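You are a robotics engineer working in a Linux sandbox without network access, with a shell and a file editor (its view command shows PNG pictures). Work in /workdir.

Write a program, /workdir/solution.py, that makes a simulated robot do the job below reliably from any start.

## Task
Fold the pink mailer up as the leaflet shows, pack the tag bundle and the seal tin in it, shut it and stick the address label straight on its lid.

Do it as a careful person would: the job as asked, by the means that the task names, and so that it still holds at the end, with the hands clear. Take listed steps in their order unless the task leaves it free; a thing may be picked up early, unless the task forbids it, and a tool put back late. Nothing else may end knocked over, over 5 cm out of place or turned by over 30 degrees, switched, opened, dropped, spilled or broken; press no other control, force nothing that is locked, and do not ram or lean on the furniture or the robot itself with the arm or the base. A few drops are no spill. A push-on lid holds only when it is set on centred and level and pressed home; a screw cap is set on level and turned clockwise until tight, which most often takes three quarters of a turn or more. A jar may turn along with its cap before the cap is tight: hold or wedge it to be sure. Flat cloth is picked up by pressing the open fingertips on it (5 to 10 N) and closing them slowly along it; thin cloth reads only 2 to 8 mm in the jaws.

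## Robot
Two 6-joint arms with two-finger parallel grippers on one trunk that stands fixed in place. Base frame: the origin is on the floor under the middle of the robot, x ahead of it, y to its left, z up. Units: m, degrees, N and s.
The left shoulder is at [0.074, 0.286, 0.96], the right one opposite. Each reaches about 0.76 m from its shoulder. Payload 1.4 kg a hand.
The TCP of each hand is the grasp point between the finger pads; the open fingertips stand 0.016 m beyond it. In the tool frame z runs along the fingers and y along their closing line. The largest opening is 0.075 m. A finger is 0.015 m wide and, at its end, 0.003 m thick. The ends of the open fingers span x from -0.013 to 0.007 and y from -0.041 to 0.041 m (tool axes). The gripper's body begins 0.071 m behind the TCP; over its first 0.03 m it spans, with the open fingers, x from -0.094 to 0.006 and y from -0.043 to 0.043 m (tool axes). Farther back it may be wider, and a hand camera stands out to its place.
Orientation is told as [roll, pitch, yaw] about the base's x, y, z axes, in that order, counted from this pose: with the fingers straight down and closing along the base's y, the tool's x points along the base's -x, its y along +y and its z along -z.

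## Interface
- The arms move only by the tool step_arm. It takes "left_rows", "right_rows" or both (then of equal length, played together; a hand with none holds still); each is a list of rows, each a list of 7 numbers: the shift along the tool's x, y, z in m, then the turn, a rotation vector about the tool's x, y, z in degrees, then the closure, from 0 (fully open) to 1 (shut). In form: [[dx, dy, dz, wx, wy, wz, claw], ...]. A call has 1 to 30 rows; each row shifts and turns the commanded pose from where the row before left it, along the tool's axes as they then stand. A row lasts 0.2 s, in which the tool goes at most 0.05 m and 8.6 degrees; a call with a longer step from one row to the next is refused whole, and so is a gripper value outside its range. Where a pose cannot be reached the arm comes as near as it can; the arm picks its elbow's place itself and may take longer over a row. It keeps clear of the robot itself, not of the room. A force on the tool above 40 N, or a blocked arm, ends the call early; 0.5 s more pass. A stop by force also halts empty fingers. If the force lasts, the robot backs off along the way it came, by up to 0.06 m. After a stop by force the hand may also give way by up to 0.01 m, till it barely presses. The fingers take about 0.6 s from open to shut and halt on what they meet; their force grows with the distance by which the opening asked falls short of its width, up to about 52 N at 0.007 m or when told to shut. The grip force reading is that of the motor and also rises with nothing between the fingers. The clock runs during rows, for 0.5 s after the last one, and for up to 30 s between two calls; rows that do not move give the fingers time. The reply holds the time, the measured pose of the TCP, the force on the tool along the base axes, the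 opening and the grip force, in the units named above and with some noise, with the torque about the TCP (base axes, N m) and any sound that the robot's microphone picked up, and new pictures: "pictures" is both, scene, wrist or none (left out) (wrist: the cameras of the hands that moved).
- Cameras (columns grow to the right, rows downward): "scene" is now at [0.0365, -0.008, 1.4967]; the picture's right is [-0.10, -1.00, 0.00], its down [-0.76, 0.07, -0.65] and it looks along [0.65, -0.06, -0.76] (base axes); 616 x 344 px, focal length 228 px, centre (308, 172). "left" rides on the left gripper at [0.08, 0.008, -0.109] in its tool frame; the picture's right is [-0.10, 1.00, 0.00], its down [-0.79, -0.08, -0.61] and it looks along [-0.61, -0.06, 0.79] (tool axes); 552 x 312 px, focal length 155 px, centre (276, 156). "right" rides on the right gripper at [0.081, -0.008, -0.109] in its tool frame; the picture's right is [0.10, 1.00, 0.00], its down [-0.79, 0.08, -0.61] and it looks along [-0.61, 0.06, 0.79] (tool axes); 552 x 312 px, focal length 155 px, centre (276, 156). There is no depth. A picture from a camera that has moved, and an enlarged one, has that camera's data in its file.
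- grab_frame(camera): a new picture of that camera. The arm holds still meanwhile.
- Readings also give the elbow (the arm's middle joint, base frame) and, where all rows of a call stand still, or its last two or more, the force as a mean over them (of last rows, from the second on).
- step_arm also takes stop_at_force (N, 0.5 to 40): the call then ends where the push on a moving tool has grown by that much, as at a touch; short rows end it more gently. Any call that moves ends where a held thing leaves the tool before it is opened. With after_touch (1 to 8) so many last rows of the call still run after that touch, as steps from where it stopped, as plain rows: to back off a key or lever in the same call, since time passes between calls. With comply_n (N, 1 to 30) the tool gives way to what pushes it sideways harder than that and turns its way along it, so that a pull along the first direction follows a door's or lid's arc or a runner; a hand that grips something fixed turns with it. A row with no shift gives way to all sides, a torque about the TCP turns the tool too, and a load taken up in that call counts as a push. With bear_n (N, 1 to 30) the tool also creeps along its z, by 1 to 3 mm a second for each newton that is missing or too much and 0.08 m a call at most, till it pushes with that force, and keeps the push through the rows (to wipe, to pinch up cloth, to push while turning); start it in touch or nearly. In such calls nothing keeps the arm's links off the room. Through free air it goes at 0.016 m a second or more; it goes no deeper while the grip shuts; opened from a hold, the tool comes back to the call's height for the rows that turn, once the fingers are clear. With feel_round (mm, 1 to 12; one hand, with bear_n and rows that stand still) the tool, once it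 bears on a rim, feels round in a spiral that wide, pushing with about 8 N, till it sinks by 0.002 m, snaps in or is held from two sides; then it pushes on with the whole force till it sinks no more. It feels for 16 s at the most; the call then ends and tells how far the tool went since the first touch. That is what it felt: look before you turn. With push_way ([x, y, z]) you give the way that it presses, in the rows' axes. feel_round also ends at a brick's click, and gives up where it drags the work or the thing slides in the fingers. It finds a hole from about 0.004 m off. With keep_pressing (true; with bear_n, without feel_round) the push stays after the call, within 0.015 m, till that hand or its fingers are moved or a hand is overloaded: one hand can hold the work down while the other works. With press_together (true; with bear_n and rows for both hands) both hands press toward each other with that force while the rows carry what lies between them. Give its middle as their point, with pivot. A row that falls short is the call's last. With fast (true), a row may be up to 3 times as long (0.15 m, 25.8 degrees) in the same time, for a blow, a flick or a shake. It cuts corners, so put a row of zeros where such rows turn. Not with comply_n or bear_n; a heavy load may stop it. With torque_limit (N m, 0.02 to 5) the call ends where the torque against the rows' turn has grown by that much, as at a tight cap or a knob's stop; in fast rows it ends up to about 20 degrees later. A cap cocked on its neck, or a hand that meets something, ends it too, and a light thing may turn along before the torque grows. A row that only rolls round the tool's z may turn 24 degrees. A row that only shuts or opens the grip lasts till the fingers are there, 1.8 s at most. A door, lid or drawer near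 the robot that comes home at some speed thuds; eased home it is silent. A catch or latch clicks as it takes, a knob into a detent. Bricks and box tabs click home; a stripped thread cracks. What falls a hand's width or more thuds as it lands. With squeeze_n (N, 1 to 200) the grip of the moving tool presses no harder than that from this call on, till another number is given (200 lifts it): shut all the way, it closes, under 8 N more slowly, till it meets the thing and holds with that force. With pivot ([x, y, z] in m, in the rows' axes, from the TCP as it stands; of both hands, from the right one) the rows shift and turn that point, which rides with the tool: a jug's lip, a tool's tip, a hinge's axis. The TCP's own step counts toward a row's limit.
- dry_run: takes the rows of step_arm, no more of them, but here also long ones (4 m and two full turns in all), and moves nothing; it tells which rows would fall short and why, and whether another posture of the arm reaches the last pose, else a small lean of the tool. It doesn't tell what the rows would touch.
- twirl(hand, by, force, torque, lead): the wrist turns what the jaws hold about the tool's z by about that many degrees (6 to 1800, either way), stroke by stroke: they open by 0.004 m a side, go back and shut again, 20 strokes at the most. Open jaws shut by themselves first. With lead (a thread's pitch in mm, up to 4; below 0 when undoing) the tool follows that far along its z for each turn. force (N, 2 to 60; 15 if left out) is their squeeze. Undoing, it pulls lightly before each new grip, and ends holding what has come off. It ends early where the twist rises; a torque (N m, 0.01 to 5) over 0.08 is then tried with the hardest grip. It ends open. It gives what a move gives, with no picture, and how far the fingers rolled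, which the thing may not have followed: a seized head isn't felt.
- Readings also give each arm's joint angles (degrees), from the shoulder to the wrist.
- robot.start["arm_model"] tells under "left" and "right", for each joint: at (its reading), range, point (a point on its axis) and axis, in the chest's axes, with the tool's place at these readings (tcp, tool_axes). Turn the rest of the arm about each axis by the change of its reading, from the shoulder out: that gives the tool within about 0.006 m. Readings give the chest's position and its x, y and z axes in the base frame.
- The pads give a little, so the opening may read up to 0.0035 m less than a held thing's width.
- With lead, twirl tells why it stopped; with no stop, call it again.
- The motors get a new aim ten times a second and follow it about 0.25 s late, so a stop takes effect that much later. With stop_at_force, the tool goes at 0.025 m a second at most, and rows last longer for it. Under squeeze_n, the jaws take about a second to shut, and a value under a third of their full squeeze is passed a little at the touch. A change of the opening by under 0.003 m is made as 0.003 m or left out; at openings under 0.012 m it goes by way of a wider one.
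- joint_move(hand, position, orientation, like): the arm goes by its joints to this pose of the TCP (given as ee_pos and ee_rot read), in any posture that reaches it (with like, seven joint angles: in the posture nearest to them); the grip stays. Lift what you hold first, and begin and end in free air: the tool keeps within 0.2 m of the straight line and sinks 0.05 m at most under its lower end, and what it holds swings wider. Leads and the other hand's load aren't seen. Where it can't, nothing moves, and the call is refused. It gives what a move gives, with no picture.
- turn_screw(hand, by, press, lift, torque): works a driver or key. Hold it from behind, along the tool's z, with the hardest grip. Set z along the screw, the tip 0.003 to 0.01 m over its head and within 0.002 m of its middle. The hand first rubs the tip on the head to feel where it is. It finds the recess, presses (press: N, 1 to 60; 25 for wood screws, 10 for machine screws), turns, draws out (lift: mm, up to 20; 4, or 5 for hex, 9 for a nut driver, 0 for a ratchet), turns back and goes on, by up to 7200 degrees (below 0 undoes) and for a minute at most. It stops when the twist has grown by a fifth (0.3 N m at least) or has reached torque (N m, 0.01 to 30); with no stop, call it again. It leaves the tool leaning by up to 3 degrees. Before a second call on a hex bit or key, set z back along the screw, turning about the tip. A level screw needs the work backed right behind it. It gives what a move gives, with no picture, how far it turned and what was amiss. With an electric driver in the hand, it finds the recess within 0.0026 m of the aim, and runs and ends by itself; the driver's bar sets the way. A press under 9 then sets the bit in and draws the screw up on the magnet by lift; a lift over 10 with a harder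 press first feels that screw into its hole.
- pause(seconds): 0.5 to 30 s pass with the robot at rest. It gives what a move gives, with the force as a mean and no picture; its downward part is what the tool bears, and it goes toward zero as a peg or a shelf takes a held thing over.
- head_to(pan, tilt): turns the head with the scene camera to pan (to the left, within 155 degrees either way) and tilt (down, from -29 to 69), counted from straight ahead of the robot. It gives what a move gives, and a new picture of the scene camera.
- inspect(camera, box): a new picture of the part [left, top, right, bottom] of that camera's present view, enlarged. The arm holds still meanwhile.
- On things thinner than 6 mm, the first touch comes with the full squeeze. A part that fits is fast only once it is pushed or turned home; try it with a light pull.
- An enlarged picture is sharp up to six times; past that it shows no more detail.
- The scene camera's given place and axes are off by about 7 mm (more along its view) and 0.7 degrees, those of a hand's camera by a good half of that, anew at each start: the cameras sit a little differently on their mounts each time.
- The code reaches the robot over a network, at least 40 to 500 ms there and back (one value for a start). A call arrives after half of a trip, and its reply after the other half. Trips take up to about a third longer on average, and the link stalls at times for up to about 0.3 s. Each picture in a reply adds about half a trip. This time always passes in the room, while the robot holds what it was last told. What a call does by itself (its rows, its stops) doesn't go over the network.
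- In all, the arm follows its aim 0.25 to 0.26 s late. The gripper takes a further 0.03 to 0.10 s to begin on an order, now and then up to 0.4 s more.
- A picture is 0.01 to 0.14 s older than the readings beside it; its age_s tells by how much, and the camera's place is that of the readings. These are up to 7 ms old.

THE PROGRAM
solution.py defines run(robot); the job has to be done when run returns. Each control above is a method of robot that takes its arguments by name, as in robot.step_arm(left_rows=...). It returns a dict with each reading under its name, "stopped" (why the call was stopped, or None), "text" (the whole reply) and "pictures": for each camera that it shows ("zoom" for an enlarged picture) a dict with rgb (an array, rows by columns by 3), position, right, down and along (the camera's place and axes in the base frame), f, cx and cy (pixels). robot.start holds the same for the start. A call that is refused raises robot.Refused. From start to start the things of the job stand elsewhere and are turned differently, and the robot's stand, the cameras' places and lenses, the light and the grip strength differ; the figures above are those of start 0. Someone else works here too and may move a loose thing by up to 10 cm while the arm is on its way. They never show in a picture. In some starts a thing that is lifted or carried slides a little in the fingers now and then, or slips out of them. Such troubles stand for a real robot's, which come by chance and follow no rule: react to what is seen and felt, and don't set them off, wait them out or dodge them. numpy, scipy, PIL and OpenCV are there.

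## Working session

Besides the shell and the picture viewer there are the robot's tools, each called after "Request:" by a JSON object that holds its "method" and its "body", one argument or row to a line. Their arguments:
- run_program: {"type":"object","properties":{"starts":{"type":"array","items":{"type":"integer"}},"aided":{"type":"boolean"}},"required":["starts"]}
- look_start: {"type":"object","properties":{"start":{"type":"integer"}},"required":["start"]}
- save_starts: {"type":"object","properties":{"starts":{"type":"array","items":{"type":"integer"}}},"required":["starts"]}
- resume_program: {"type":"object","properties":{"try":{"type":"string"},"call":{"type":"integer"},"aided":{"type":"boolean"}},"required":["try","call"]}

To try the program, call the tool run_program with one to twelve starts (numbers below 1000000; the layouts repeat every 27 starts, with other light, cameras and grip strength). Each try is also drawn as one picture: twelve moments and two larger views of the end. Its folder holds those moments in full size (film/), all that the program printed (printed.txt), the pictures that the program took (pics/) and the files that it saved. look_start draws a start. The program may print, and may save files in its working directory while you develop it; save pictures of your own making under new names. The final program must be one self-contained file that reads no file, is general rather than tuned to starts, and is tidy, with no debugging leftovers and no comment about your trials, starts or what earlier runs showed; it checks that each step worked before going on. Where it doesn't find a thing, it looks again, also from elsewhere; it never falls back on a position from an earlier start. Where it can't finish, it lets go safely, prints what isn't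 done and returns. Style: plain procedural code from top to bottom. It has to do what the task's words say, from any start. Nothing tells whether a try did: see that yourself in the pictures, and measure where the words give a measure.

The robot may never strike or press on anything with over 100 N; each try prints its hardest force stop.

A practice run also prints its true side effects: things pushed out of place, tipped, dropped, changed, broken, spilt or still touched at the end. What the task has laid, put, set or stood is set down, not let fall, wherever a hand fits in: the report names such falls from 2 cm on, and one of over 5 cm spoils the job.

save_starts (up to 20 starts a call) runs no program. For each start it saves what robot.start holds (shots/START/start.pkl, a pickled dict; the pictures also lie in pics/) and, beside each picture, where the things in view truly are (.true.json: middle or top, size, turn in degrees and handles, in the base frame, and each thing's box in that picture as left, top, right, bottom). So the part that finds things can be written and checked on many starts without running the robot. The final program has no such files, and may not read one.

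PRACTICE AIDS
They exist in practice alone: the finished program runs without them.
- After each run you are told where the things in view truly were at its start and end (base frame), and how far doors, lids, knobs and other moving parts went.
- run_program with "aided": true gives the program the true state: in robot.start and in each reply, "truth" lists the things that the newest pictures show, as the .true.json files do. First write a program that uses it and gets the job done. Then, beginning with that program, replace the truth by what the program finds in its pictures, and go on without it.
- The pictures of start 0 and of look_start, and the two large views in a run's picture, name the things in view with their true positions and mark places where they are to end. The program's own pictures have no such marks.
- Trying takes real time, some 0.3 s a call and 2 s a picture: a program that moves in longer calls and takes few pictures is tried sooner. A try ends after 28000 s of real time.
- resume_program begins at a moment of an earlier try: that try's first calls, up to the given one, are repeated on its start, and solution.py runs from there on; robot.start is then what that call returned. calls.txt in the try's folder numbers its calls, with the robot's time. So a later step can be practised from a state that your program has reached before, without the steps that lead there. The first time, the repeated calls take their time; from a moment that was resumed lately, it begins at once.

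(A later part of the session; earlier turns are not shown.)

```bash
cd /workdir && sed -n 20,98p src/i_fold.py
```

```text
        if count>=6 and rest_head(S['box']): break
    else: raise RuntimeError('could not measure the arms against the mailer')
    for hand in HANDS: S[hand]['flaws']=flaws[hand]
    survey(); look()
#= Sliding the mailer on the desk
def planar(points): return points[...,0]+1j*points[...,1]
def footprint():
    """The rim of the flat or the folded mailer, its outward directions, and points all over it."""
    if S['locked']: return planar(BORDER[OWNER==0]),planar(OUTWARD[OWNER==0]),planar(POINTS['base'])
    return planar(BORDER),planar(OUTWARD),planar(np.concatenate(list(POINTS.values())))
def shoves():
    """Pushes on the mailer's rim, each with the pole that it turns the mailer about, and how far."""
    point,outward,solid=footprint()
    free=np.abs((point+0.016*outward)[:,None]-solid).min(1)>0.0148; centre=solid.mean(); radius=np.abs(solid-centre).mean()
    if S['locked']: free&=np.abs(point[:,None]-planar(PANELS['base']['outline'])).min(1)>0.014
    choices=np.broadcast_arrays(point[free][1::3,None,None],outward[free][1::3,None,None],np.radians([-16,0,16])[:,None],np.array([0.007,0.014,0.026,0.045,0.07,0.1]))
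    point,outward,slant,length=(a.ravel() for a in choices); force=-outward*np.exp(1j*slant)
    spin=(np.conj(point-centre)*force).imag/radius**2+1e-6; pole=centre+1j*force/spin
    return point,outward,pole,np.sign(spin)*length/np.abs(point-pole)
def misplacement(place,facing,goal,rim):
    """How far the mailer is from a goal (place, facing, slack), 1 being near, and how tight it lies."""
    rim=place[...,None]+facing[...,None]*rim; tight=np.maximum(0,0.025-space(rim)).max(-1); off=(place-goal[0])/goal[1]; slack=goal[2]
    if S['locked']: tight=tight+np.maximum(0,S['edge'][1]+0.005-(rim/planar(S['edge'][0])).real).max(-1)
    return np.sqrt((off.real/slack[0])**2+(off.imag/slack[1])**2+(np.angle(facing/goal[1])/slack[2])**2)+tight*200,tight
def edge_station():
    """Where the blank's front wall juts over the desk's edge and its sides lie free."""
    inward=planar(S['edge'][0]); places=inward*(S['edge'][1]+0.068+1j*np.arange(0.11,0.26,0.01))
    tight=np.maximum(0,0.035-space(places[:,None]-1j*inward*planar(BORDER))).max(1)
    return places[np.argmin(tight*5+np.abs(places.imag-0.13))],-1j*inward,(0.025,0.008,0.07)
def off_goal(goal): return misplacement(planar(S['box']['p']),planar(S['box']['R'][:,0]),goal,footprint()[0])
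def nudge(goal):
    """Push the mailer once by its rim, looking two pushes ahead."""
    box=S['box']; place,facing=planar(box['p']),planar(box['R'][:,0]); now,tight=off_goal(goal); height,wide,down=(0.044,0.008,0*Z) if S['locked'] else (0,0,-Z)
    point,outward,pole,angle=shoves(); rim=np.unique(point)[::2]; spin=np.exp(1j*angle); shift=pole*(1-spin)
    places,facings=place+facing*shift,facing*spin; after,tighter=misplacement(places,facings,goal,rim)
    first=np.argsort(after+1000*np.maximum(0,tighter-max(tight,0.01)))[:200]; onward=places[first,None]+facings[first,None]*shift,facings[first,None]*spin
    second=np.argsort(misplacement(*onward,goal,rim[:1])[0],1)[:,:40]; later=misplacement(*(np.take_along_axis(a,second,1) for a in onward),goal,rim)[0].min(1)
    axes=leanings((0,22,42),6); lowest=(CORNERS@axes[:,2].T).min(0)[:,None]*Z; room=thinned(S['room']); options=[]
    for i,cost in sorted(zip(first,np.minimum(after[first],0.75*later+0.25*after[first]+0.3)),key=lambda pair:pair[1]):
        if cost>cheapest(options)[0]: break
        line=place+facing*np.r_[point[i]+(0.014+2*wide)*outward[i],pole[i]+(point[i]+(0.004+wide/2)*outward[i]-pole[i])*np.exp(1j*angle[i]*np.linspace(0,1,5))]
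        tips=np.c_[line.real,line.imag,np.full(6,DESK+height)]
        if space(line).min()<0.012 or inside_edge(tips).min()<0.012: continue
        for hand in HANDS:
            costs=np.max([trouble(hand,tip-lowest,axes,1,room) for tip in (tips[0],tips[0]+0.04*Z,tips[-1])],0)/2+1-axes[:,2,2]**2; k=costs.argmin()
            if costs[k]<4: options.append((cost+costs[k],(hand,i,tips-lowest[k],axes[k])))
    hand,i,tips,R=affordable(cheapest(options),'push the mailer',np.inf if options else 0)
    log('nudge',hand,'now %.1f'%now,np.round(point[i]*1000),'to',np.round(places[i]*1000),np.degrees(np.angle(facings[i])).round())
    travel(hand,(tips[0]+0.04*Z,R,1)); go(hand,(tips[0]+0.006*Z,R,1)); settle(hand)
    way=[(b,R,1,1.5*unit(b-a)+2*down) for a,b in zip(tips,tips[1:])]; go(hand,[(tips[0],R,1,down),(tips[0],R,1,2*down)],step=0.012); follow(hand,way[:1]+way+way[-1:]*4,4)
    log_lag(hand,'nudge')
    end=tips[-1]-(0.006+wide)*unit(tips[-1]-tips[-2]); box.update(lying_at(places[i].real,places[i].imag,np.degrees(np.angle(facings[i]))))
    go(hand,[(end,R,1,down),(end+0.04*Z,R,1)])
#= Raising the back and the front wall
def over_edge(flat,tilt): return tipped(flat,-tilt,-inside_edge(flat['p']))
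def see_tilted(flat):
    """Where the blank that is tilted over the desk's edge would lie if it were level, and its tilt."""
    cam=snapshot(*middle_of(flat,S['head'])); rough=max(range(0,36,2),key=lambda tilt:likeness(over_edge(flat,tilt),cam))
    def make(x): return over_edge(slid(flat,*x[:3]),x[3]),cam
    fits=[fit(make,[0,0,0,rough+more],[0.01,0.01,4,8],(16,12,8,5,3))[0] for more in (-4,0,4)]; x=max(fits,key=lambda x:likeness(*make(x)))
    log('tilted',x*[1e3,1e3,1,1]); log_picture(cam,'seesaw',make(x)[0])
    return slid(flat,*x[:3]),x[3]
def seesaw(flat,stance):
    """Press the jutting front wall down, on an arc round the desk's edge, until the lid has risen."""
    lever=-inside_edge(stance[0]); angle=16; hover('right',stance,0.006); go('right',stance,step=0.003)
    for _ in range(4):
        inward,down=direction(angle)*[-lever,lever]+[lever,0]
        go('right',(stance[0]+(inward+0.15*down)*S['edge'][0]-down*Z,stance[1],1,-1.5*Z),step=0.003,hold=2); flat,tilt=see_tilted(flat)
        log_lag('right','seesaw')
        if tilt>=17: return flat,tilt
        angle+=min(8,21-tilt)
    raise RuntimeError('the blank did not tilt over the edge')
def wing_grip(slant): return 'left wing',np.array([-0.098,0.182,0]),turn(Z,slant)@turn(Y,-90)@turn(Z,90)@DOWN
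def wing_states(flat,tilt,goal,bend,top):
    """The blank held by its wing: drawn from the edge to its goal, and with its back wall raised."""
    flat=dict(flat,**{'left wing':bend}); goal=dict(flat,p=goal['p'],R=goal['R']); path=[on_the_way(flat,goal,share) for share in (0,0.3,0.6,1)]
    drawn=[tipped(state,-angle,-min(0.113,inside_edge(state['p']))) for state,angle in zip(path,np.linspace(tilt,13,4))]
    return drawn,[dict(goal,back=angle) for angle in np.linspace(20,top,4)]
def on_the_way(a,b,share): return dict(b,**dict(zip('pR',between((a['p'],a['R']),(b['p'],b['R']),share))))
```

```bash
cd /workdir && cat src/j_pack.py src/k_shut.py
```

```text
#= Packing
# Each of the goods: its width and length, the height of what is seen of it, and its x in the mailer.
GOODS={'tag bundle':(0.042,0.076,0.009,-33),'seal tin':(0.05,0.05,0.017,31)}
def is_inside(point): return (np.abs((point-S['box']['p'])@S['box']['R'])[:2]<[0.075,0.05]).all()
def ground(point):
    """The height of the board, the mailer's base or the desk at a place."""
    x,y,_=(point-S['label']['p'])@S['label']['R']
    return BOARD_TOP if abs(x)<0.088 and abs(y+0.045)<0.165 else DESK+CARD*is_inside(point)
def sight(name,cam,centre,half):
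    """Find one of the goods in a picture, from which the label is blacked out."""
    rgb=np.array(cam['rgb']); corners=placed(S['label'],block((-33,33),(-45,45),[0])); looks='packed '+name if is_inside(centre) and 'tag' in name else name
    if ((corners-cam['p'])@cam['R'][:,2]).min()>0.03: cv2.fillConvexPoly(rgb,cv2.convexHull(project(cam,corners).astype('i4')),0)
    for reach in (half,0.02):
        thing=locate(looks,dict(cam,rgb=rgb),np.r_[centre[:2],ground(centre)+GOODS[name][2]],reach); centre=thing['p']
    log_sight(name,cam,thing)
    return dict(thing,p=np.r_[centre[:2],ground(centre)])
def note_label(cam,half):
    label=locate('label',cam,S['label']['p'],half); log_sight('address label',cam,label)
    if label['score']>1: place_feeder(label)
    return label['score']>1
def overlook(wanted):
    """Look down on the board from the right hand, until the wanted thing has been seen."""
    note_label(snapshot(S['label']['p'],0.16),0.11); board=placed(S['label'],np.array([0,-0.06,-0.05]))
    for stance in viewpoints('right',board,3,14):
        travel('right',stance,0.04); cam=seen_by('right'); seen={'label':note_label(cam,0.03)}
        for name in GOODS:
            if name in S['packed']: continue
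            thing=sight(name,cam,board,0.2); seen[name]=thing['score']>0.6
            if seen[name]: S['goods'][name]=thing
        if seen['label'] and seen[wanted]: return True
def seek(name):
    if overlook(name): return
    park(); thing=S['goods'][name]=sight(name,snapshot(),np.array([0.48,-0.1,DESK]),0.3)
    if thing['score']<0.6: raise RuntimeError('cannot find the '+name)
def goods_balls(name,thing):
    outline=np.pad(LOOKS[name][1][0][2],((0,0),(0,1)))
    return thinned(thick(placed(thing,np.linspace(outline,np.roll(outline,1,0),7).reshape(-1,3))+0.012*Z,0.003))
def besides(name): return np.concatenate([goods_balls(*good) for good in S['goods'].items() if good[0]!=name]+[raised(card(S['box'])),S['room']])
def graspings(hand,name,thing,claw,shift):
    """Stances that take a thing by its width, this far along its length, and what they cost."""
    oblong=LOOKS[name][0]>1; yaws=[a+b for a in (0,180) for b in range(-16,17,8)] if oblong else range(0,360,15)
    choices=np.array([(yaw,slope,lean) for yaw in yaws for slope in (-10,-5,0,5,10) for lean in np.arange(-52.5,53,7.5)])
    axes=thing['R']@Rotation.from_euler('ZXY',choices,degrees=True).as_matrix()@DOWN; along=thing['R'][:,0]*np.sign(np.cos(np.radians(choices[:,:1])))
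    tips=thing['p']+shift*along+0.003*axes[:,:,2]*[1,1,0]+(0.0015-(fingertips(claw)@axes[:,2].T).min(0))[:,None]*Z
    cost=(choices[:,1]/6)**2+(choices[:,2]/60)**2+oblong*(wrapped(choices[:,0],180)/15)**2+shortfall(-axes[:,2]@unit([-0.5,0,0.87]),0.7)
    fine=reachable(hand,tips,axes)>1; tips,axes,cost=tips[fine],axes[fine],cost[fine]; things=thinned(besides(name)); things=things[np.linalg.norm(things[:,:3]-thing['p'],axis=1)<0.35]
    if fine.any(): cost+=np.max([trouble(hand,tips+up*Z,axes,claw,things,0.013) for up in (0,0.03,0.08)],0)
    return tips,axes,cost
def plan_packing(name,places):
    """For the thing at each of these places: the hand and stances that pack it, nearly level."""
    width,length,_,x=GOODS[name]; box=S['box']; options=[[] for _ in places]; claw=closure(width+0.016); goal=dict(p=spot(box,'base',x,-2,0.75),R=box['R']@turn(Z,90))
    for hand,shift in [(hand,shift) for hand in HANDS for shift in ((-0.016,0,0.016) if length>width else (0,))]:
        ends=graspings(hand,name,goal,closure(width+0.007),shift)
        for thing,found in zip(places,options):
            picks=graspings(hand,name,thing,claw,shift); slant=cdist(picks[1][:,2],ends[1][:,2]); cost=2*picks[2][:,None]+ends[2]+(slant*length/0.01)**2+abs(shift)*60
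            if not cost.size: continue
            i,j=np.unravel_index(cost.argmin(),cost.shape); placing=ends[0][j]+slant[i,j]*(length/2+abs(shift))*Z,ends[1][j]
            found.append((cost[i,j],(hand,(picks[0][i],picks[1][i],claw),grip_at(box,'base',placing))))
    return [cheapest(found) for found in options]
def plan_slide(name):
    """The hand and stances that drag the thing by its top to where it is easier to take."""
    thing=S['goods'][name]; things=thinned(besides(name)); low=things[things[:,2]<BOARD_TOP+0.03]; places=[]; options=[]; label=S['label']; x,y,_=(thing['p']-label['p'])@label['R']
    for across,along in [(side*across,along) for side in (-1,1) for across,along in ((0.06,0),(0.06,-0.03),(0.135,0),(0.135,0.05),(0.135,0.1))]:
        end=placed(label,np.array([across,y+along,0])); end[2]=ground(end); corner=placed(label,np.array([across,min(y,y+along),0]))*[1,1,0]+thing['p']*Z
        path=np.r_[np.linspace(thing['p'],corner,4),np.linspace(corner,end,3)[1:]]; swept=np.concatenate([goods_balls(name,dict(thing,p=p)) for p in path[1:]])
        if cdist(swept[:,:3],low[:,:3]).min()>0.018 and inside_edge(end)>0.07: places.append(dict(thing,p=end,path=path))
    axes=STANCES[STANCES[:,2,2]<-0.55]; lowest=(CORNERS@axes[:,2].T).min(0)[:,None]*Z
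    for place,(later,_) in zip(places,plan_packing(name,places)):
        for hand in HANDS:
            tips=place['path'][:,None]+0.017*Z-lowest; fine=(reachable(hand,tips,axes)>1).all(0)
            if not fine.any(): continue
            cost=np.max([trouble(hand,row[fine],axes[fine],1,things,0.016) for row in (*tips,tips[0]+0.04*Z)],0)+1+axes[fine,2,2]; k=cost.argmin()
            options.append((2*cost[k]+later+30*np.linalg.norm(place['p']-thing['p']),(hand,[(tip,axes[fine][k],1) for tip in tips[:,fine][:,k]])))
    return cheapest(options)
def hover_over(hand,name,stance):
    """Bring the hand over a thing; how far that lies from where it was taken to be, if near."""
    park(OTHER[hand]); travel(hand,lifted_by(stance,0.055)); settle(hand,2); cam=seen_by(hand)
    before=S['goods'][name]; thing=sight(name,cam,before['p'],0.12); off=thing['p']-before['p']
    if thing['score']<0.5: raise RuntimeError('lost sight of the '+name)
    S['goods'][name]=thing
    if np.linalg.norm(off)<0.015 and abs(wrapped(heading(thing['R'])-heading(before['R']),180))<10: return off
def slide(name,hand,way):
    park(OTHER[hand]); hold(hand,way[0],4,0.012); follow(hand,[(*stance,-4*Z) for stance in way[1:]+way[-1:]*3],4); log_lag(hand,'slide'); log_peek()
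    go(hand,[lifted_by(way[-1],height) for height in (0.005,0.06)])
def check_load(hand,name):
    log('load',name,opening(hand))
    if opening(hand)<0.004: S[hand]['load']=None
    if not -0.012<opening(hand)-GOODS[name][0]<0.008: raise RuntimeError('the %s is not in the jaws'%name)
def pack(name):
    seek(name)
    for _ in range(5):
        plan=plan_packing(name,[S['goods'][name]])[0]; other=plan_slide(name) if plan[0]>13 else (np.inf,None); log('direct %.1f slide %.1f'%(plan[0],other[0]))
        if other[0]+3<plan[0]: slide(name,*affordable(other,'slide the '+name,60)); seek(name); continue
        hand,(tip,R,claw),placing=affordable(plan,'pack the '+name,40); off=hover_over(hand,name,(tip,R,claw))
        if off is not None: break
    else: raise RuntimeError('the %s could not be lined up'%name)
    picking=(tip+R[:,1]*(off@R[:,1])*[1,1,0],R,claw); ajar=closure(GOODS[name][0]+0.007)
    go(hand,lifted_by(picking,0.025)); settle(hand); go(hand,picking,step=0.008,hold=1); log_lag(hand,'pick')
    S[hand]['load']=picking; go(hand,(None,None,1),hold=8,squeeze_n=25); check_load(hand,name); log_peek()
    go(hand,lifted_by(picking,0.08,1),step=0.015); check_load(hand,name); look()
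    placing=gripping(S['box'],placing); travel(hand,lifted_by(placing,0.09),0.05); go(hand,lifted_by(placing,0.07)); settle(hand,2); check_load(hand,name)
    go(hand,[placing,(*placing,-2*Z)],step=0.01,hold=1); log_lag(hand,'place'); go(hand,(None,None,ajar),hold=3); S[hand]['load']=None
    go(hand,lifted_by(placing,0.08,ajar),step=0.015,squeeze_n=200)
def is_packed(name):
    box=S['box']; thing=sight(name,snapshot(box['p'],0.12),box['p'],0.06)
    if thing['score']>0.55 and is_inside(thing['p']): S['goods'][name]=thing; S['packed'].add(name)
    return name in S['packed']
def pack_up():
    for name in GOODS: step(name[:3],insist,'pack the '+name,lambda:is_packed(name),pack,name)
#= Shutting the lid
def fold_wing(hand):
    box=S['box']; s=-SIDE[hand]; name=hand+' wing'; other=OTHER[hand]; spots=[(name,s*114,158),(name,s*111,152)]; top=143+8*(box[name]>60)
    things=np.r_[taken_by(hand,plan_fold(hand,box,name,spots,top)[1]),raised(card(box,branch('lid')))]
    grip=affordable(cheapest([plan_grip(other,[-s*20,-s*35],[box],things,(0,15,25,35)),plan_side_grip(other,[box],things)]),'hold the mailer')
    plan=affordable(plan_fold(hand,box,name,spots,top,sweep(other,[gripping(box,grip)])),'fold the '+name)
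    grip_wall(other,grip); carry(other,[box],14); enter(hand,plan); bend(hand,plan); S['box'][name]=92; park(hand); release(other)
def lies_near(goal): return np.linalg.norm(S['box']['p']-goal['p'])<0.02 and abs(wrapped(heading(S['box']['R'])-heading(goal['R'])))<8
def shift_to(goal):
    """Take the open mailer by its front wall as far toward the goal as one grip allows."""
    box=S['box']; goal=dict(box,p=goal['p'],R=goal['R']); options=[]
    for share in (1,0.6,0.35):
        states=[on_the_way(box,goal,part) for part in np.linspace(0,share,5)]
        for hand in HANDS:
            cost,grip=plan_grip(hand,[-25,25],states,S['room'],(-15,0,15)); options.append((cost+(1-share)*8,(hand,grip,states)))
    hand,grip,states=affordable(cheapest(options),'move the mailer'); grip_wall(hand,grip)
    carry(hand,[dict(state,p=state['p']+0.004*Z) for state in states]+states[-1:]); release(hand)
def across(box,lean):
    """Tool axes that close across the lid's creases, leaning toward the front by this angle."""
    return box['R']@turn(X,lean)@turn(Z,180)@DOWN
def on_edge(box,lid,tuck,depth,lean,side):
    """The flank of a finger against the tuck flap's free edge, depth mm from the fingertip."""
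    R=across(box,lean)
    return spot(dict(box,lid=lid,tuck=tuck),'tuck',0,277.3)+R@[2,side*(3+0.3*depth),depth]/1000,R,1
def on_tuck(box,lid,tuck,lean,force):
    """The fingertips pushing on the tuck flap's outer face."""
    state=dict(box,lid=lid,tuck=tuck); R=across(box,lean); normal=frames(state)['tuck'][0][:,2]
    return spot(state,'tuck',0,258)-normal*((normal@R@CORNERS.T).max()+CARD/2),R,1,force*normal
def lowering(box):
    """The left hand's way that takes the lid down from where it stands."""
    way=[on_edge(box,lid,box['tuck'],depth,45,-1) for lid,depth in ((0,15),(10,25),(20,32),(40,40),(55,35)) if lid>box['lid']-10]
    return way+[on_tuck(box,65,box['tuck'],35,0),on_tuck(box,78,0,30,1),on_tuck(box,92,0,30,1)]
def crease_lid():
    """Push the lid down, hold it there, and bend the tuck flap over the front wall."""
    box=S['box']; way=lowering(box); hover('left',way[0],0.02); go('left',way,step=0.008,hold=2); log_lag('left','lid'); log_peek()
    if lag('left')[2]<-0.02: go('left',[stance[:3] for stance in way[::-1]]); raise RuntimeError('the lid met something')
    box.update(lid=92,tuck=0); hold('right',(spot(box,'base',0,15,60),across(box,-25),1),12)
    go('left',[on_tuck(box,92,tuck,30,4) for tuck in (5,25,45,65,88)],step=0.008,hold=2); lean_in('left'); wait(5); log_peek()
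    go('left',[on_tuck(box,92,tuck,30,0) for tuck in (65,45,25)]); back_off('left',0.09); back_off('right',0.08); box.update(lid=55,tuck=31)
def stop_behind():
    """Set the right hand down behind the back wall, so that the mailer cannot slide or tip."""
    box=S['box']; R=across(box,-17); near,far=(spot(box,'base',0,y,1) for y in (55,70))
    hover('right',(far,R,1)); go('right',[(far,R,1),(near,R,1)]+[(near,R,1,-force*Z) for force in (3,6,10)],step=0.005)
def curling(box):
    stations=((60,50,-20),(58,75,-10),(52,105,10),(45,135,28)); first=on_edge(box,box['lid'],box['tuck'],15,np.interp(box['tuck'],[31,75],[-25,-10]),1)
    return [first]+[(*on_edge(box,lid,tuck,15,lean,1),box['R']@[0,3,-0.6]) for lid,tuck,lean in stations if tuck>box['tuck']+10]
def curl_tuck():
    """Push the tuck flap's edge toward the lid's hinge, until its crease is well set."""
    box=S['box']; way=curling(box); tip,R,_=way[0]; ahead=box['R'][:,1]
    travel('left',(tip-0.018*ahead+0.01*Z,R,1)); go('left',(tip-0.006*ahead,R,1)); settle('left'); stop_behind()
    go('left',way[1:],step=0.008,hold=2); log_lag('left','curl'); log_peek(); wait(5)
    go('left',[on_edge(box,55,tuck,15,15,1) for tuck in (100,65,50)]); back_off('left'); back_off('right',0.08); box.update(lid=55,tuck=70)
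def tuck_point(lid,tuck,along): return 56*direction(0)+[0,58.5]+109.6*direction(lid+90)+along*direction(lid+tuck+90)+direction(lid+tuck)
def astride(box,lid,lower,push,before=32):
    """Open jaws with one fingertip on the lid, so far before its end, and the other at this (y, z) in mm."""
    upper=[56,58.5]+(109.6-before)*direction(lid+90)+direction(lid); span=upper-lower
    return spot(box,'base',0,*(upper+lower)/2),across(box,np.degrees(np.arctan2(span[1],span[0]))),closure(np.linalg.norm(span)/1000),box['R']@[0,*push]
def tucking(box):
    """The jaws close on the lid's end to keep the tuck flap bent, take it down and press it home."""
    stations=((box['lid']-3,box['tuck'],36,18,(0,0)),(48,95,40,24,(1.5,0)),(47,121,40,35,(2.5,0)),(54,121,40,36,(2.5,-0.5)),(62,118,37,36,(2,-1)),(70,107,28,32,(1.5,-1)))
    way=[astride(box,lid,tuck_point(lid,tuck,along),push,before) for lid,tuck,along,before,push in stations]
    return way+[astride(box,lid,np.array([-70,z]),(0,-force)) for lid,z,force in ((74,63,1),(82,48,2),(90,38,4),(90,38,10))]
def tuck_in():
    box=S['box']; way=tucking(box); travel('left',drawn_back(way[0],0.04)); go('left',way[0]); settle('left'); stop_behind()
    for stance in way[1:]: go('left',stance,step=0.006,hold=1); log_lag('left','tuck'); log_peek()
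    back_off('left',0.07); back_off('right',0.08); S['maybe']=[dict(box)]; box.update(lid=90,tuck=89)
def shut_lid():
    if S['box']['tuck']<58: curl_tuck(); park(); look('lid','tuck')
    tuck_in()
def shut_up():
    for hand in HANDS: step('w'+hand,insist,'fold the %s wing'%hand,bent(hand+' wing',84),fold_wing,hand,moved=[hand+' wing','lid'])
    goal=station(0.39,0.13,176)
    step('turn',insist,'turn the mailer',lambda:lies_near(goal),shift_to,goal)
    step('lid',insist,'crease the lid',bent('tuck',18),crease_lid,moved=['lid','tuck'])
    step('curl',insist,'tuck the lid in',bent('lid',83),shut_lid,moved=['lid','tuck'])
```

```bash
cd /workdir && cat src/l_label.py src/m_run.py; cat dev/b.py; cat dev/s.sh dev/v.sh; ls dev
```

```text
#= The label
# Pinches of the label's free end: the side they come from, their lean in the label's plane, their roll.
PINCHES=np.array([(side,lean,roll) for side in (-90,-65,-40,-20,0,20,40,65,90) for lean in range(-30,31,10) for roll in (1,-1) if abs(side)==90 or not lean])
def pinch_poses(label,tilt):
    """Fingertips and tool axes of all pinches, with the fingers this far from straight down."""
    side,lean,roll=PINCHES.T; places=np.c_[np.interp(side,[-90,-40,40,90],[-19,-13,13,19]),np.interp(abs(side),[0,40,90],[-32,-33,-36])-abs(lean)/7,0*side]/1000
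    axes=Rotation.from_euler('ZXY',np.c_[side,0*side+tilt,lean],degrees=True).as_matrix()@DOWN
    return placed(label,places),label['R']@axes*np.c_[roll,roll,abs(roll)][:,None]
def pinch_costs(hand,tips,axes,claw,things):
    ends=(tips,tips-0.04*axes[:,:,2],tips+0.08*Z)
    return np.max([trouble(hand,end,axes,claw,things,0.006)+shortfall(gap(hand,end,axes,claw,things,False),0.02) for end in ends],0)
def takings(hand):
    """For each pinch, what it costs to take the label off the feeder, and the stance."""
    things=np.r_[S['fixed'],S['feeder'],thick(placed(S['label'],block(range(-48,49,6),[-24],[-4])),0.001)]; options=[]
    for tilt in (75,65,55,45):
        tips,axes=pinch_poses(S['label'],tilt); costs=pinch_costs(hand,tips,axes,0.55,things)+((75-tilt)/15)**2+abs(PINCHES[:,1])/15+abs(PINCHES[:,0])/90
        options.append([(cost,(tip,R,0.55)) for cost,tip,R in zip(costs,tips,axes)])
    return [cheapest(column) for column in zip(*options)]
def label_place(box,yaw=0): return dict(p=spot(box,'base',20,0,58),R=box['R']@turn(Z,yaw))
def layings(hand,box):
    """For each pinch, what it costs to lay the label on the lid, the stance, and the label's place."""
    finger=FINGER[:12]; things=thinned(S['room']); options=[]
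    for yaw,tilt in [(yaw,tilt) for yaw in (0,180) for tilt in (72,64,56,48)]:
        place=label_place(box,yaw); tips,axes=pinch_poses(place,tilt); height=0.001-(np.r_[finger,finger*[1,-1,1]]@axes[:,2].T).min(0); tips=tips+height[:,None]*Z
        costs=pinch_costs(hand,tips,axes,1,things)+((72-tilt)/12)**2+(height/0.005)**2
        options.append([(cost,((tip,R,1),place)) for cost,tip,R in zip(costs,tips,axes)])
    return [cheapest(column) for column in zip(*options)]
def plan_label(box,taken):
    return cheapest([(a[0]+b[0],(hand,k,a[1])) for hand in HANDS for k,(a,b) in enumerate(zip(taken[hand],layings(hand,box)))])
def present_lid(taken):
    """Push the shut mailer round, if the hand that can take the label cannot lay it where it stands."""
    box=S['box']; now=plan_label(box,taken)[0]; options=[]
    for x,swing in [(x,swing) for x in (0.39,0.44) for swing in range(-60,61,20)] if now>6 else ():
        state=station(x,0.11,heading(box['R'])+swing); options.append((plan_label(state,taken)[0]+abs(swing)/25+15*np.linalg.norm(state['p']-box['p']),state))
    cost,state=cheapest(options); log('label here %.1f there %.1f'%(now,cost),state and (state['p'],heading(state['R'])))
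    if cost+2<now:
        goal=planar(state['p']),planar(state['R'][:,0]),(0.02,0.02,0.12)
        insist('turn the lid toward the label',lambda:off_goal(goal)[0]<1.2 or plan_label(S['box'],taken)[0]<cost,nudge,goal,tries=8)
def take_label(hand,stance):
    """Pinch the label's free end and peel it off the feeder."""
    before=S['label']; front=drawn_back(stance,0.04); travel(hand,lifted_by(front,0.06)); settle(hand)
    seen=locate('label',seen_by(hand),before['p'],0.04); log_sight('address label',seen_by(hand),seen)
    if seen['score']<0.7 or np.linalg.norm(seen['p']-before['p'])>0.02: raise RuntimeError('the label was not where it had been seen')
    go(hand,[front,drawn_back(stance,0.025)]); settle(hand,2); go(hand,stance,step=0.005); log_lag(hand,'pinch'); go(hand,(None,None,1),hold=4); log('opening',opening(hand))
    log_picture(snapshot(before['p'],0.09),'pinch')
    if opening(hand)>0.0015: raise RuntimeError('the jaws caught the feeder')
    S[hand]['load']=stance; go(hand,[lifted_by(stance,height,1) for height in (0.03,0.1)],step=0.006)
def laying(stance,place):
    """The way down on which the label's drooping far end, once it touches, stays where it belongs."""
    tip,R,_=stance; far=(placed(place,0.04*Y)-tip)*[1,1,0]; length=np.linalg.norm(far); droop=length*min(0.8,abs(R[2,2])+0.1)
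    return [(tip+height*Z+far*(1-np.sqrt(1-(min(height,droop)/length)**2)),R,1) for height in (0.09,droop+0.015,*np.linspace(droop,0,5))]
def lay_label(hand,pinch):
    """Lay the label on the lid; the other hand pins it down while the fingers draw off its glue."""
    other=OTHER[hand]; look(); stance,place=affordable(layings(hand,S['box'])[pinch],'lay the label',40); way=laying(stance,place); tip,R,_=stance
    points=placed(place,block([0],(10,20,0),[0])); pinning=affordable(plan_press(other,points,np.r_[sweep(hand,[stance,drawn_back(stance,0.04)]),S['room']]),'pin the label down',40)
    travel(hand,way[0],0.08); go(hand,way[1]); settle(hand,2)
    if locate('label',snapshot(S['label']['p'],0.13),S['label']['p'],0.02)['score']>1: S[hand]['load']=None; raise RuntimeError('the label stayed on the feeder')
    log_label('held'); go(hand,way[2:],step=0.005,hold=1); log_lag(hand,'lay'); log_label('laid'); S[hand]['load']=None
    hold(other,pinning,10,0.015); go(hand,(tip+0.002*Z,R,0.88),hold=3)
    go(hand,[(tip-back*R[:,2]+up*Z,R,0.88) for back,up in ((0.024,0.008),(0.035,0.06))],step=0.005); park(hand); go(other,[pinning,lifted_by(pinning,0.04)])
def stick_label():
    if not overlook('label'): raise RuntimeError('the label was not on the feeder')
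    park(); taken={hand:takings(hand) for hand in HANDS}; present_lid(taken)
    hand,pinch,stance=affordable(plan_label(S['box'],taken),'take the label',40); log('pinch',hand,PINCHES[pinch],stance[1][:,2]); take_label(hand,stance); lay_label(hand,pinch)
def label_on_lid():
    place=label_place(S['box']); cam=snapshot(place['p'],0.12); label=locate('stuck label',cam,place['p'],0.04); log_sight('address label',cam,label)
    return label if label['score']>0.6 else None
def press_label():
    """Press the label on all over, from its middle outward."""
    label=label_on_lid(); points=sorted(placed(label,block((-20,0,20),(-33,-11,11,33),[0])),key=lambda point:np.linalg.norm(point-label['p']))
    hand,(tip,R,_)=affordable(cheapest([(cost,(hand,stance)) for hand in HANDS for cost,stance in [plan_press(hand,[label['p']],S['room'],(0,18))]]),'press the label on')
    stances=[(point+tip-label['p'],R,1) for point in points]; hover(hand,stances[0],0.015)
    go(hand,[stage for stance in stances for stage in (lifted_by(stance,0.012),stance,(*stance,-8*Z),(*stance,-8*Z),(*stance,-8*Z),stance,lifted_by(stance,0.012))],step=0.012); back_off(hand); park()
def label_up():
    step('label',insist,'stick the label on',label_on_lid,stick_label); step('press',press_label); look('lid'); label=label_on_lid()
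    if not label or S['box']['lid']<83: raise RuntimeError('the mailer did not stay shut and labelled')
    askew=abs(wrapped(heading(label['R'])-heading(S['box']['R']),180)); log('askew',askew); log_label('end')
    if askew>6: print('The label is %.0f degrees askew.'%askew)
#= The job
def run(robot):
    stages=[('fold the mailer up',fold_up),('pack it',pack_up),('shut it',shut_up),('stick the label on',label_up)]; begin(robot)
    while stages:
        try: stages[0][1](); stages.pop(0)
        except Exception as snag:
            print('Giving up: %s. Not done: %s.'%(snag,', '.join(what for what,_ in stages))); let_go(); return
    print('The mailer is folded, packed, shut and labelled.')
import sys,base64,pickle,glob,zlib,numpy as np
src=''.join(open(p).read() for p in sorted(glob.glob('/workdir/src/*.py')))+open('/workdir/dev/hooks.py').read()
for a in sys.argv[1:]:
    if a.endswith('.pkl'):
        n,tag,st=pickle.load(open(a,'rb')); print('resume at call',n); st['head']={k:st['head'][k] for k in ('p','R','f','centre')}
        st['packed']=set(st['packed']); st.setdefault('goods',{})
        for h in ('left','right'): st[h].pop('lens',0); st[h].setdefault('load',None)
        src+='BLOB=%r\n'%base64.b64encode(zlib.compress(pickle.dumps((n,tag,st))))
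    elif a.endswith('.py'): src+=open(a).read()
    else: k,v=a.split('='); src+='DEV[%r]=%r\n'%(k,int(v) if v.isdigit() else v)
open('/workdir/solution.py','w').write(src); compile(src,'solution.py','exec')
#!/bin/bash
# usage: s.sh RUNGLOB... : short summary of each run
for g in "$@"; do for d in /workdir/runs/$g*/; do echo "=== $(basename $d) $(grep -c '' $d/calls.txt) calls"; python3 - $d <<'P'
import sys,re
L=open(sys.argv[1]+'log.txt').read().split('\n'); out=[]; tag=None; n=0
for l in L:
    m=re.match(r'\[(\d+)\] (.*)',l)
    if not m: continue
    t=m[2].strip()
    if t.startswith('####'): out.append(' %s@%s:'%(t.split()[1],m[1]))
    elif t.startswith('=='): out.append('n' if 'slide' in t or 'toward' in t else '*')
    elif re.match('SNAG|STOP|FINISHED|FAILED|HALT|askew|LABEL end|stopped: stopped.*(force|blocked)',t): out.append(' <%s %s>'%(m[1],t[:70]))
    elif t.startswith('poor'): out.append('p')
    elif t.startswith('!!'): out.append('!')
    elif ' cost ' in t and float(t.split()[-1])>12: out.append('{%s}'%t.replace('the ','').replace(' cost',''))
print(re.sub('!+','!',''.join(out))); print(L[-3] if 'FAILED' in '\n'.join(L[-14:]) else '')
P
done; done
#!/bin/bash
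# usage: v.sh [cols scale pattern]
d=${D:-$(ls -dt /workdir/runs/*/ | head -1)}; echo $d; [ -z "$Q" ] && cat $d/log.txt | cut -c1-${C:-230}; tail -5 $d/printed.txt
rm -f /tmp/m.png; python3 /workdir/dev/mont.py ${1:-3} ${2:-0.8} $(ls $d/v*${3}*.jpg)
acts.py
acts_old.py
acts_old2.py
b.py
bench.py
build.py
cal1.py
cal2.py
cal3.py
core.py
devtools.py
e1.py
e10.py
e11.py
e12.py
e13.py
e14.py
e15.py
e16.py
e17.py
e18.py
e19.py
e2.py
e20.py
e21.py
e22.py
e23.py
e24.py
e25.py
e26.py
e27.py
e28.py
e29.py
e3.py
e30.py
e31.py
e32.py
e33.py
e34.py
e35.py
e36.py
e37.py
e38.py
e39.py
e4.py
e40.py
e41.py
e42.py
e43.py
e44.py
e45.py
e46.py
e47.py
e48.py
e5.py
e6.py
e7.py
e8.py
e9.py
ears.py
ed.py
hooks.py
lab0.py
lib0.py
lid.py
mont.py
o.py
off.py
plan.py
plan_old.py
s.sh
sides.py
topdown.py
v.sh
vis.py
vis0.py
x0.py
```

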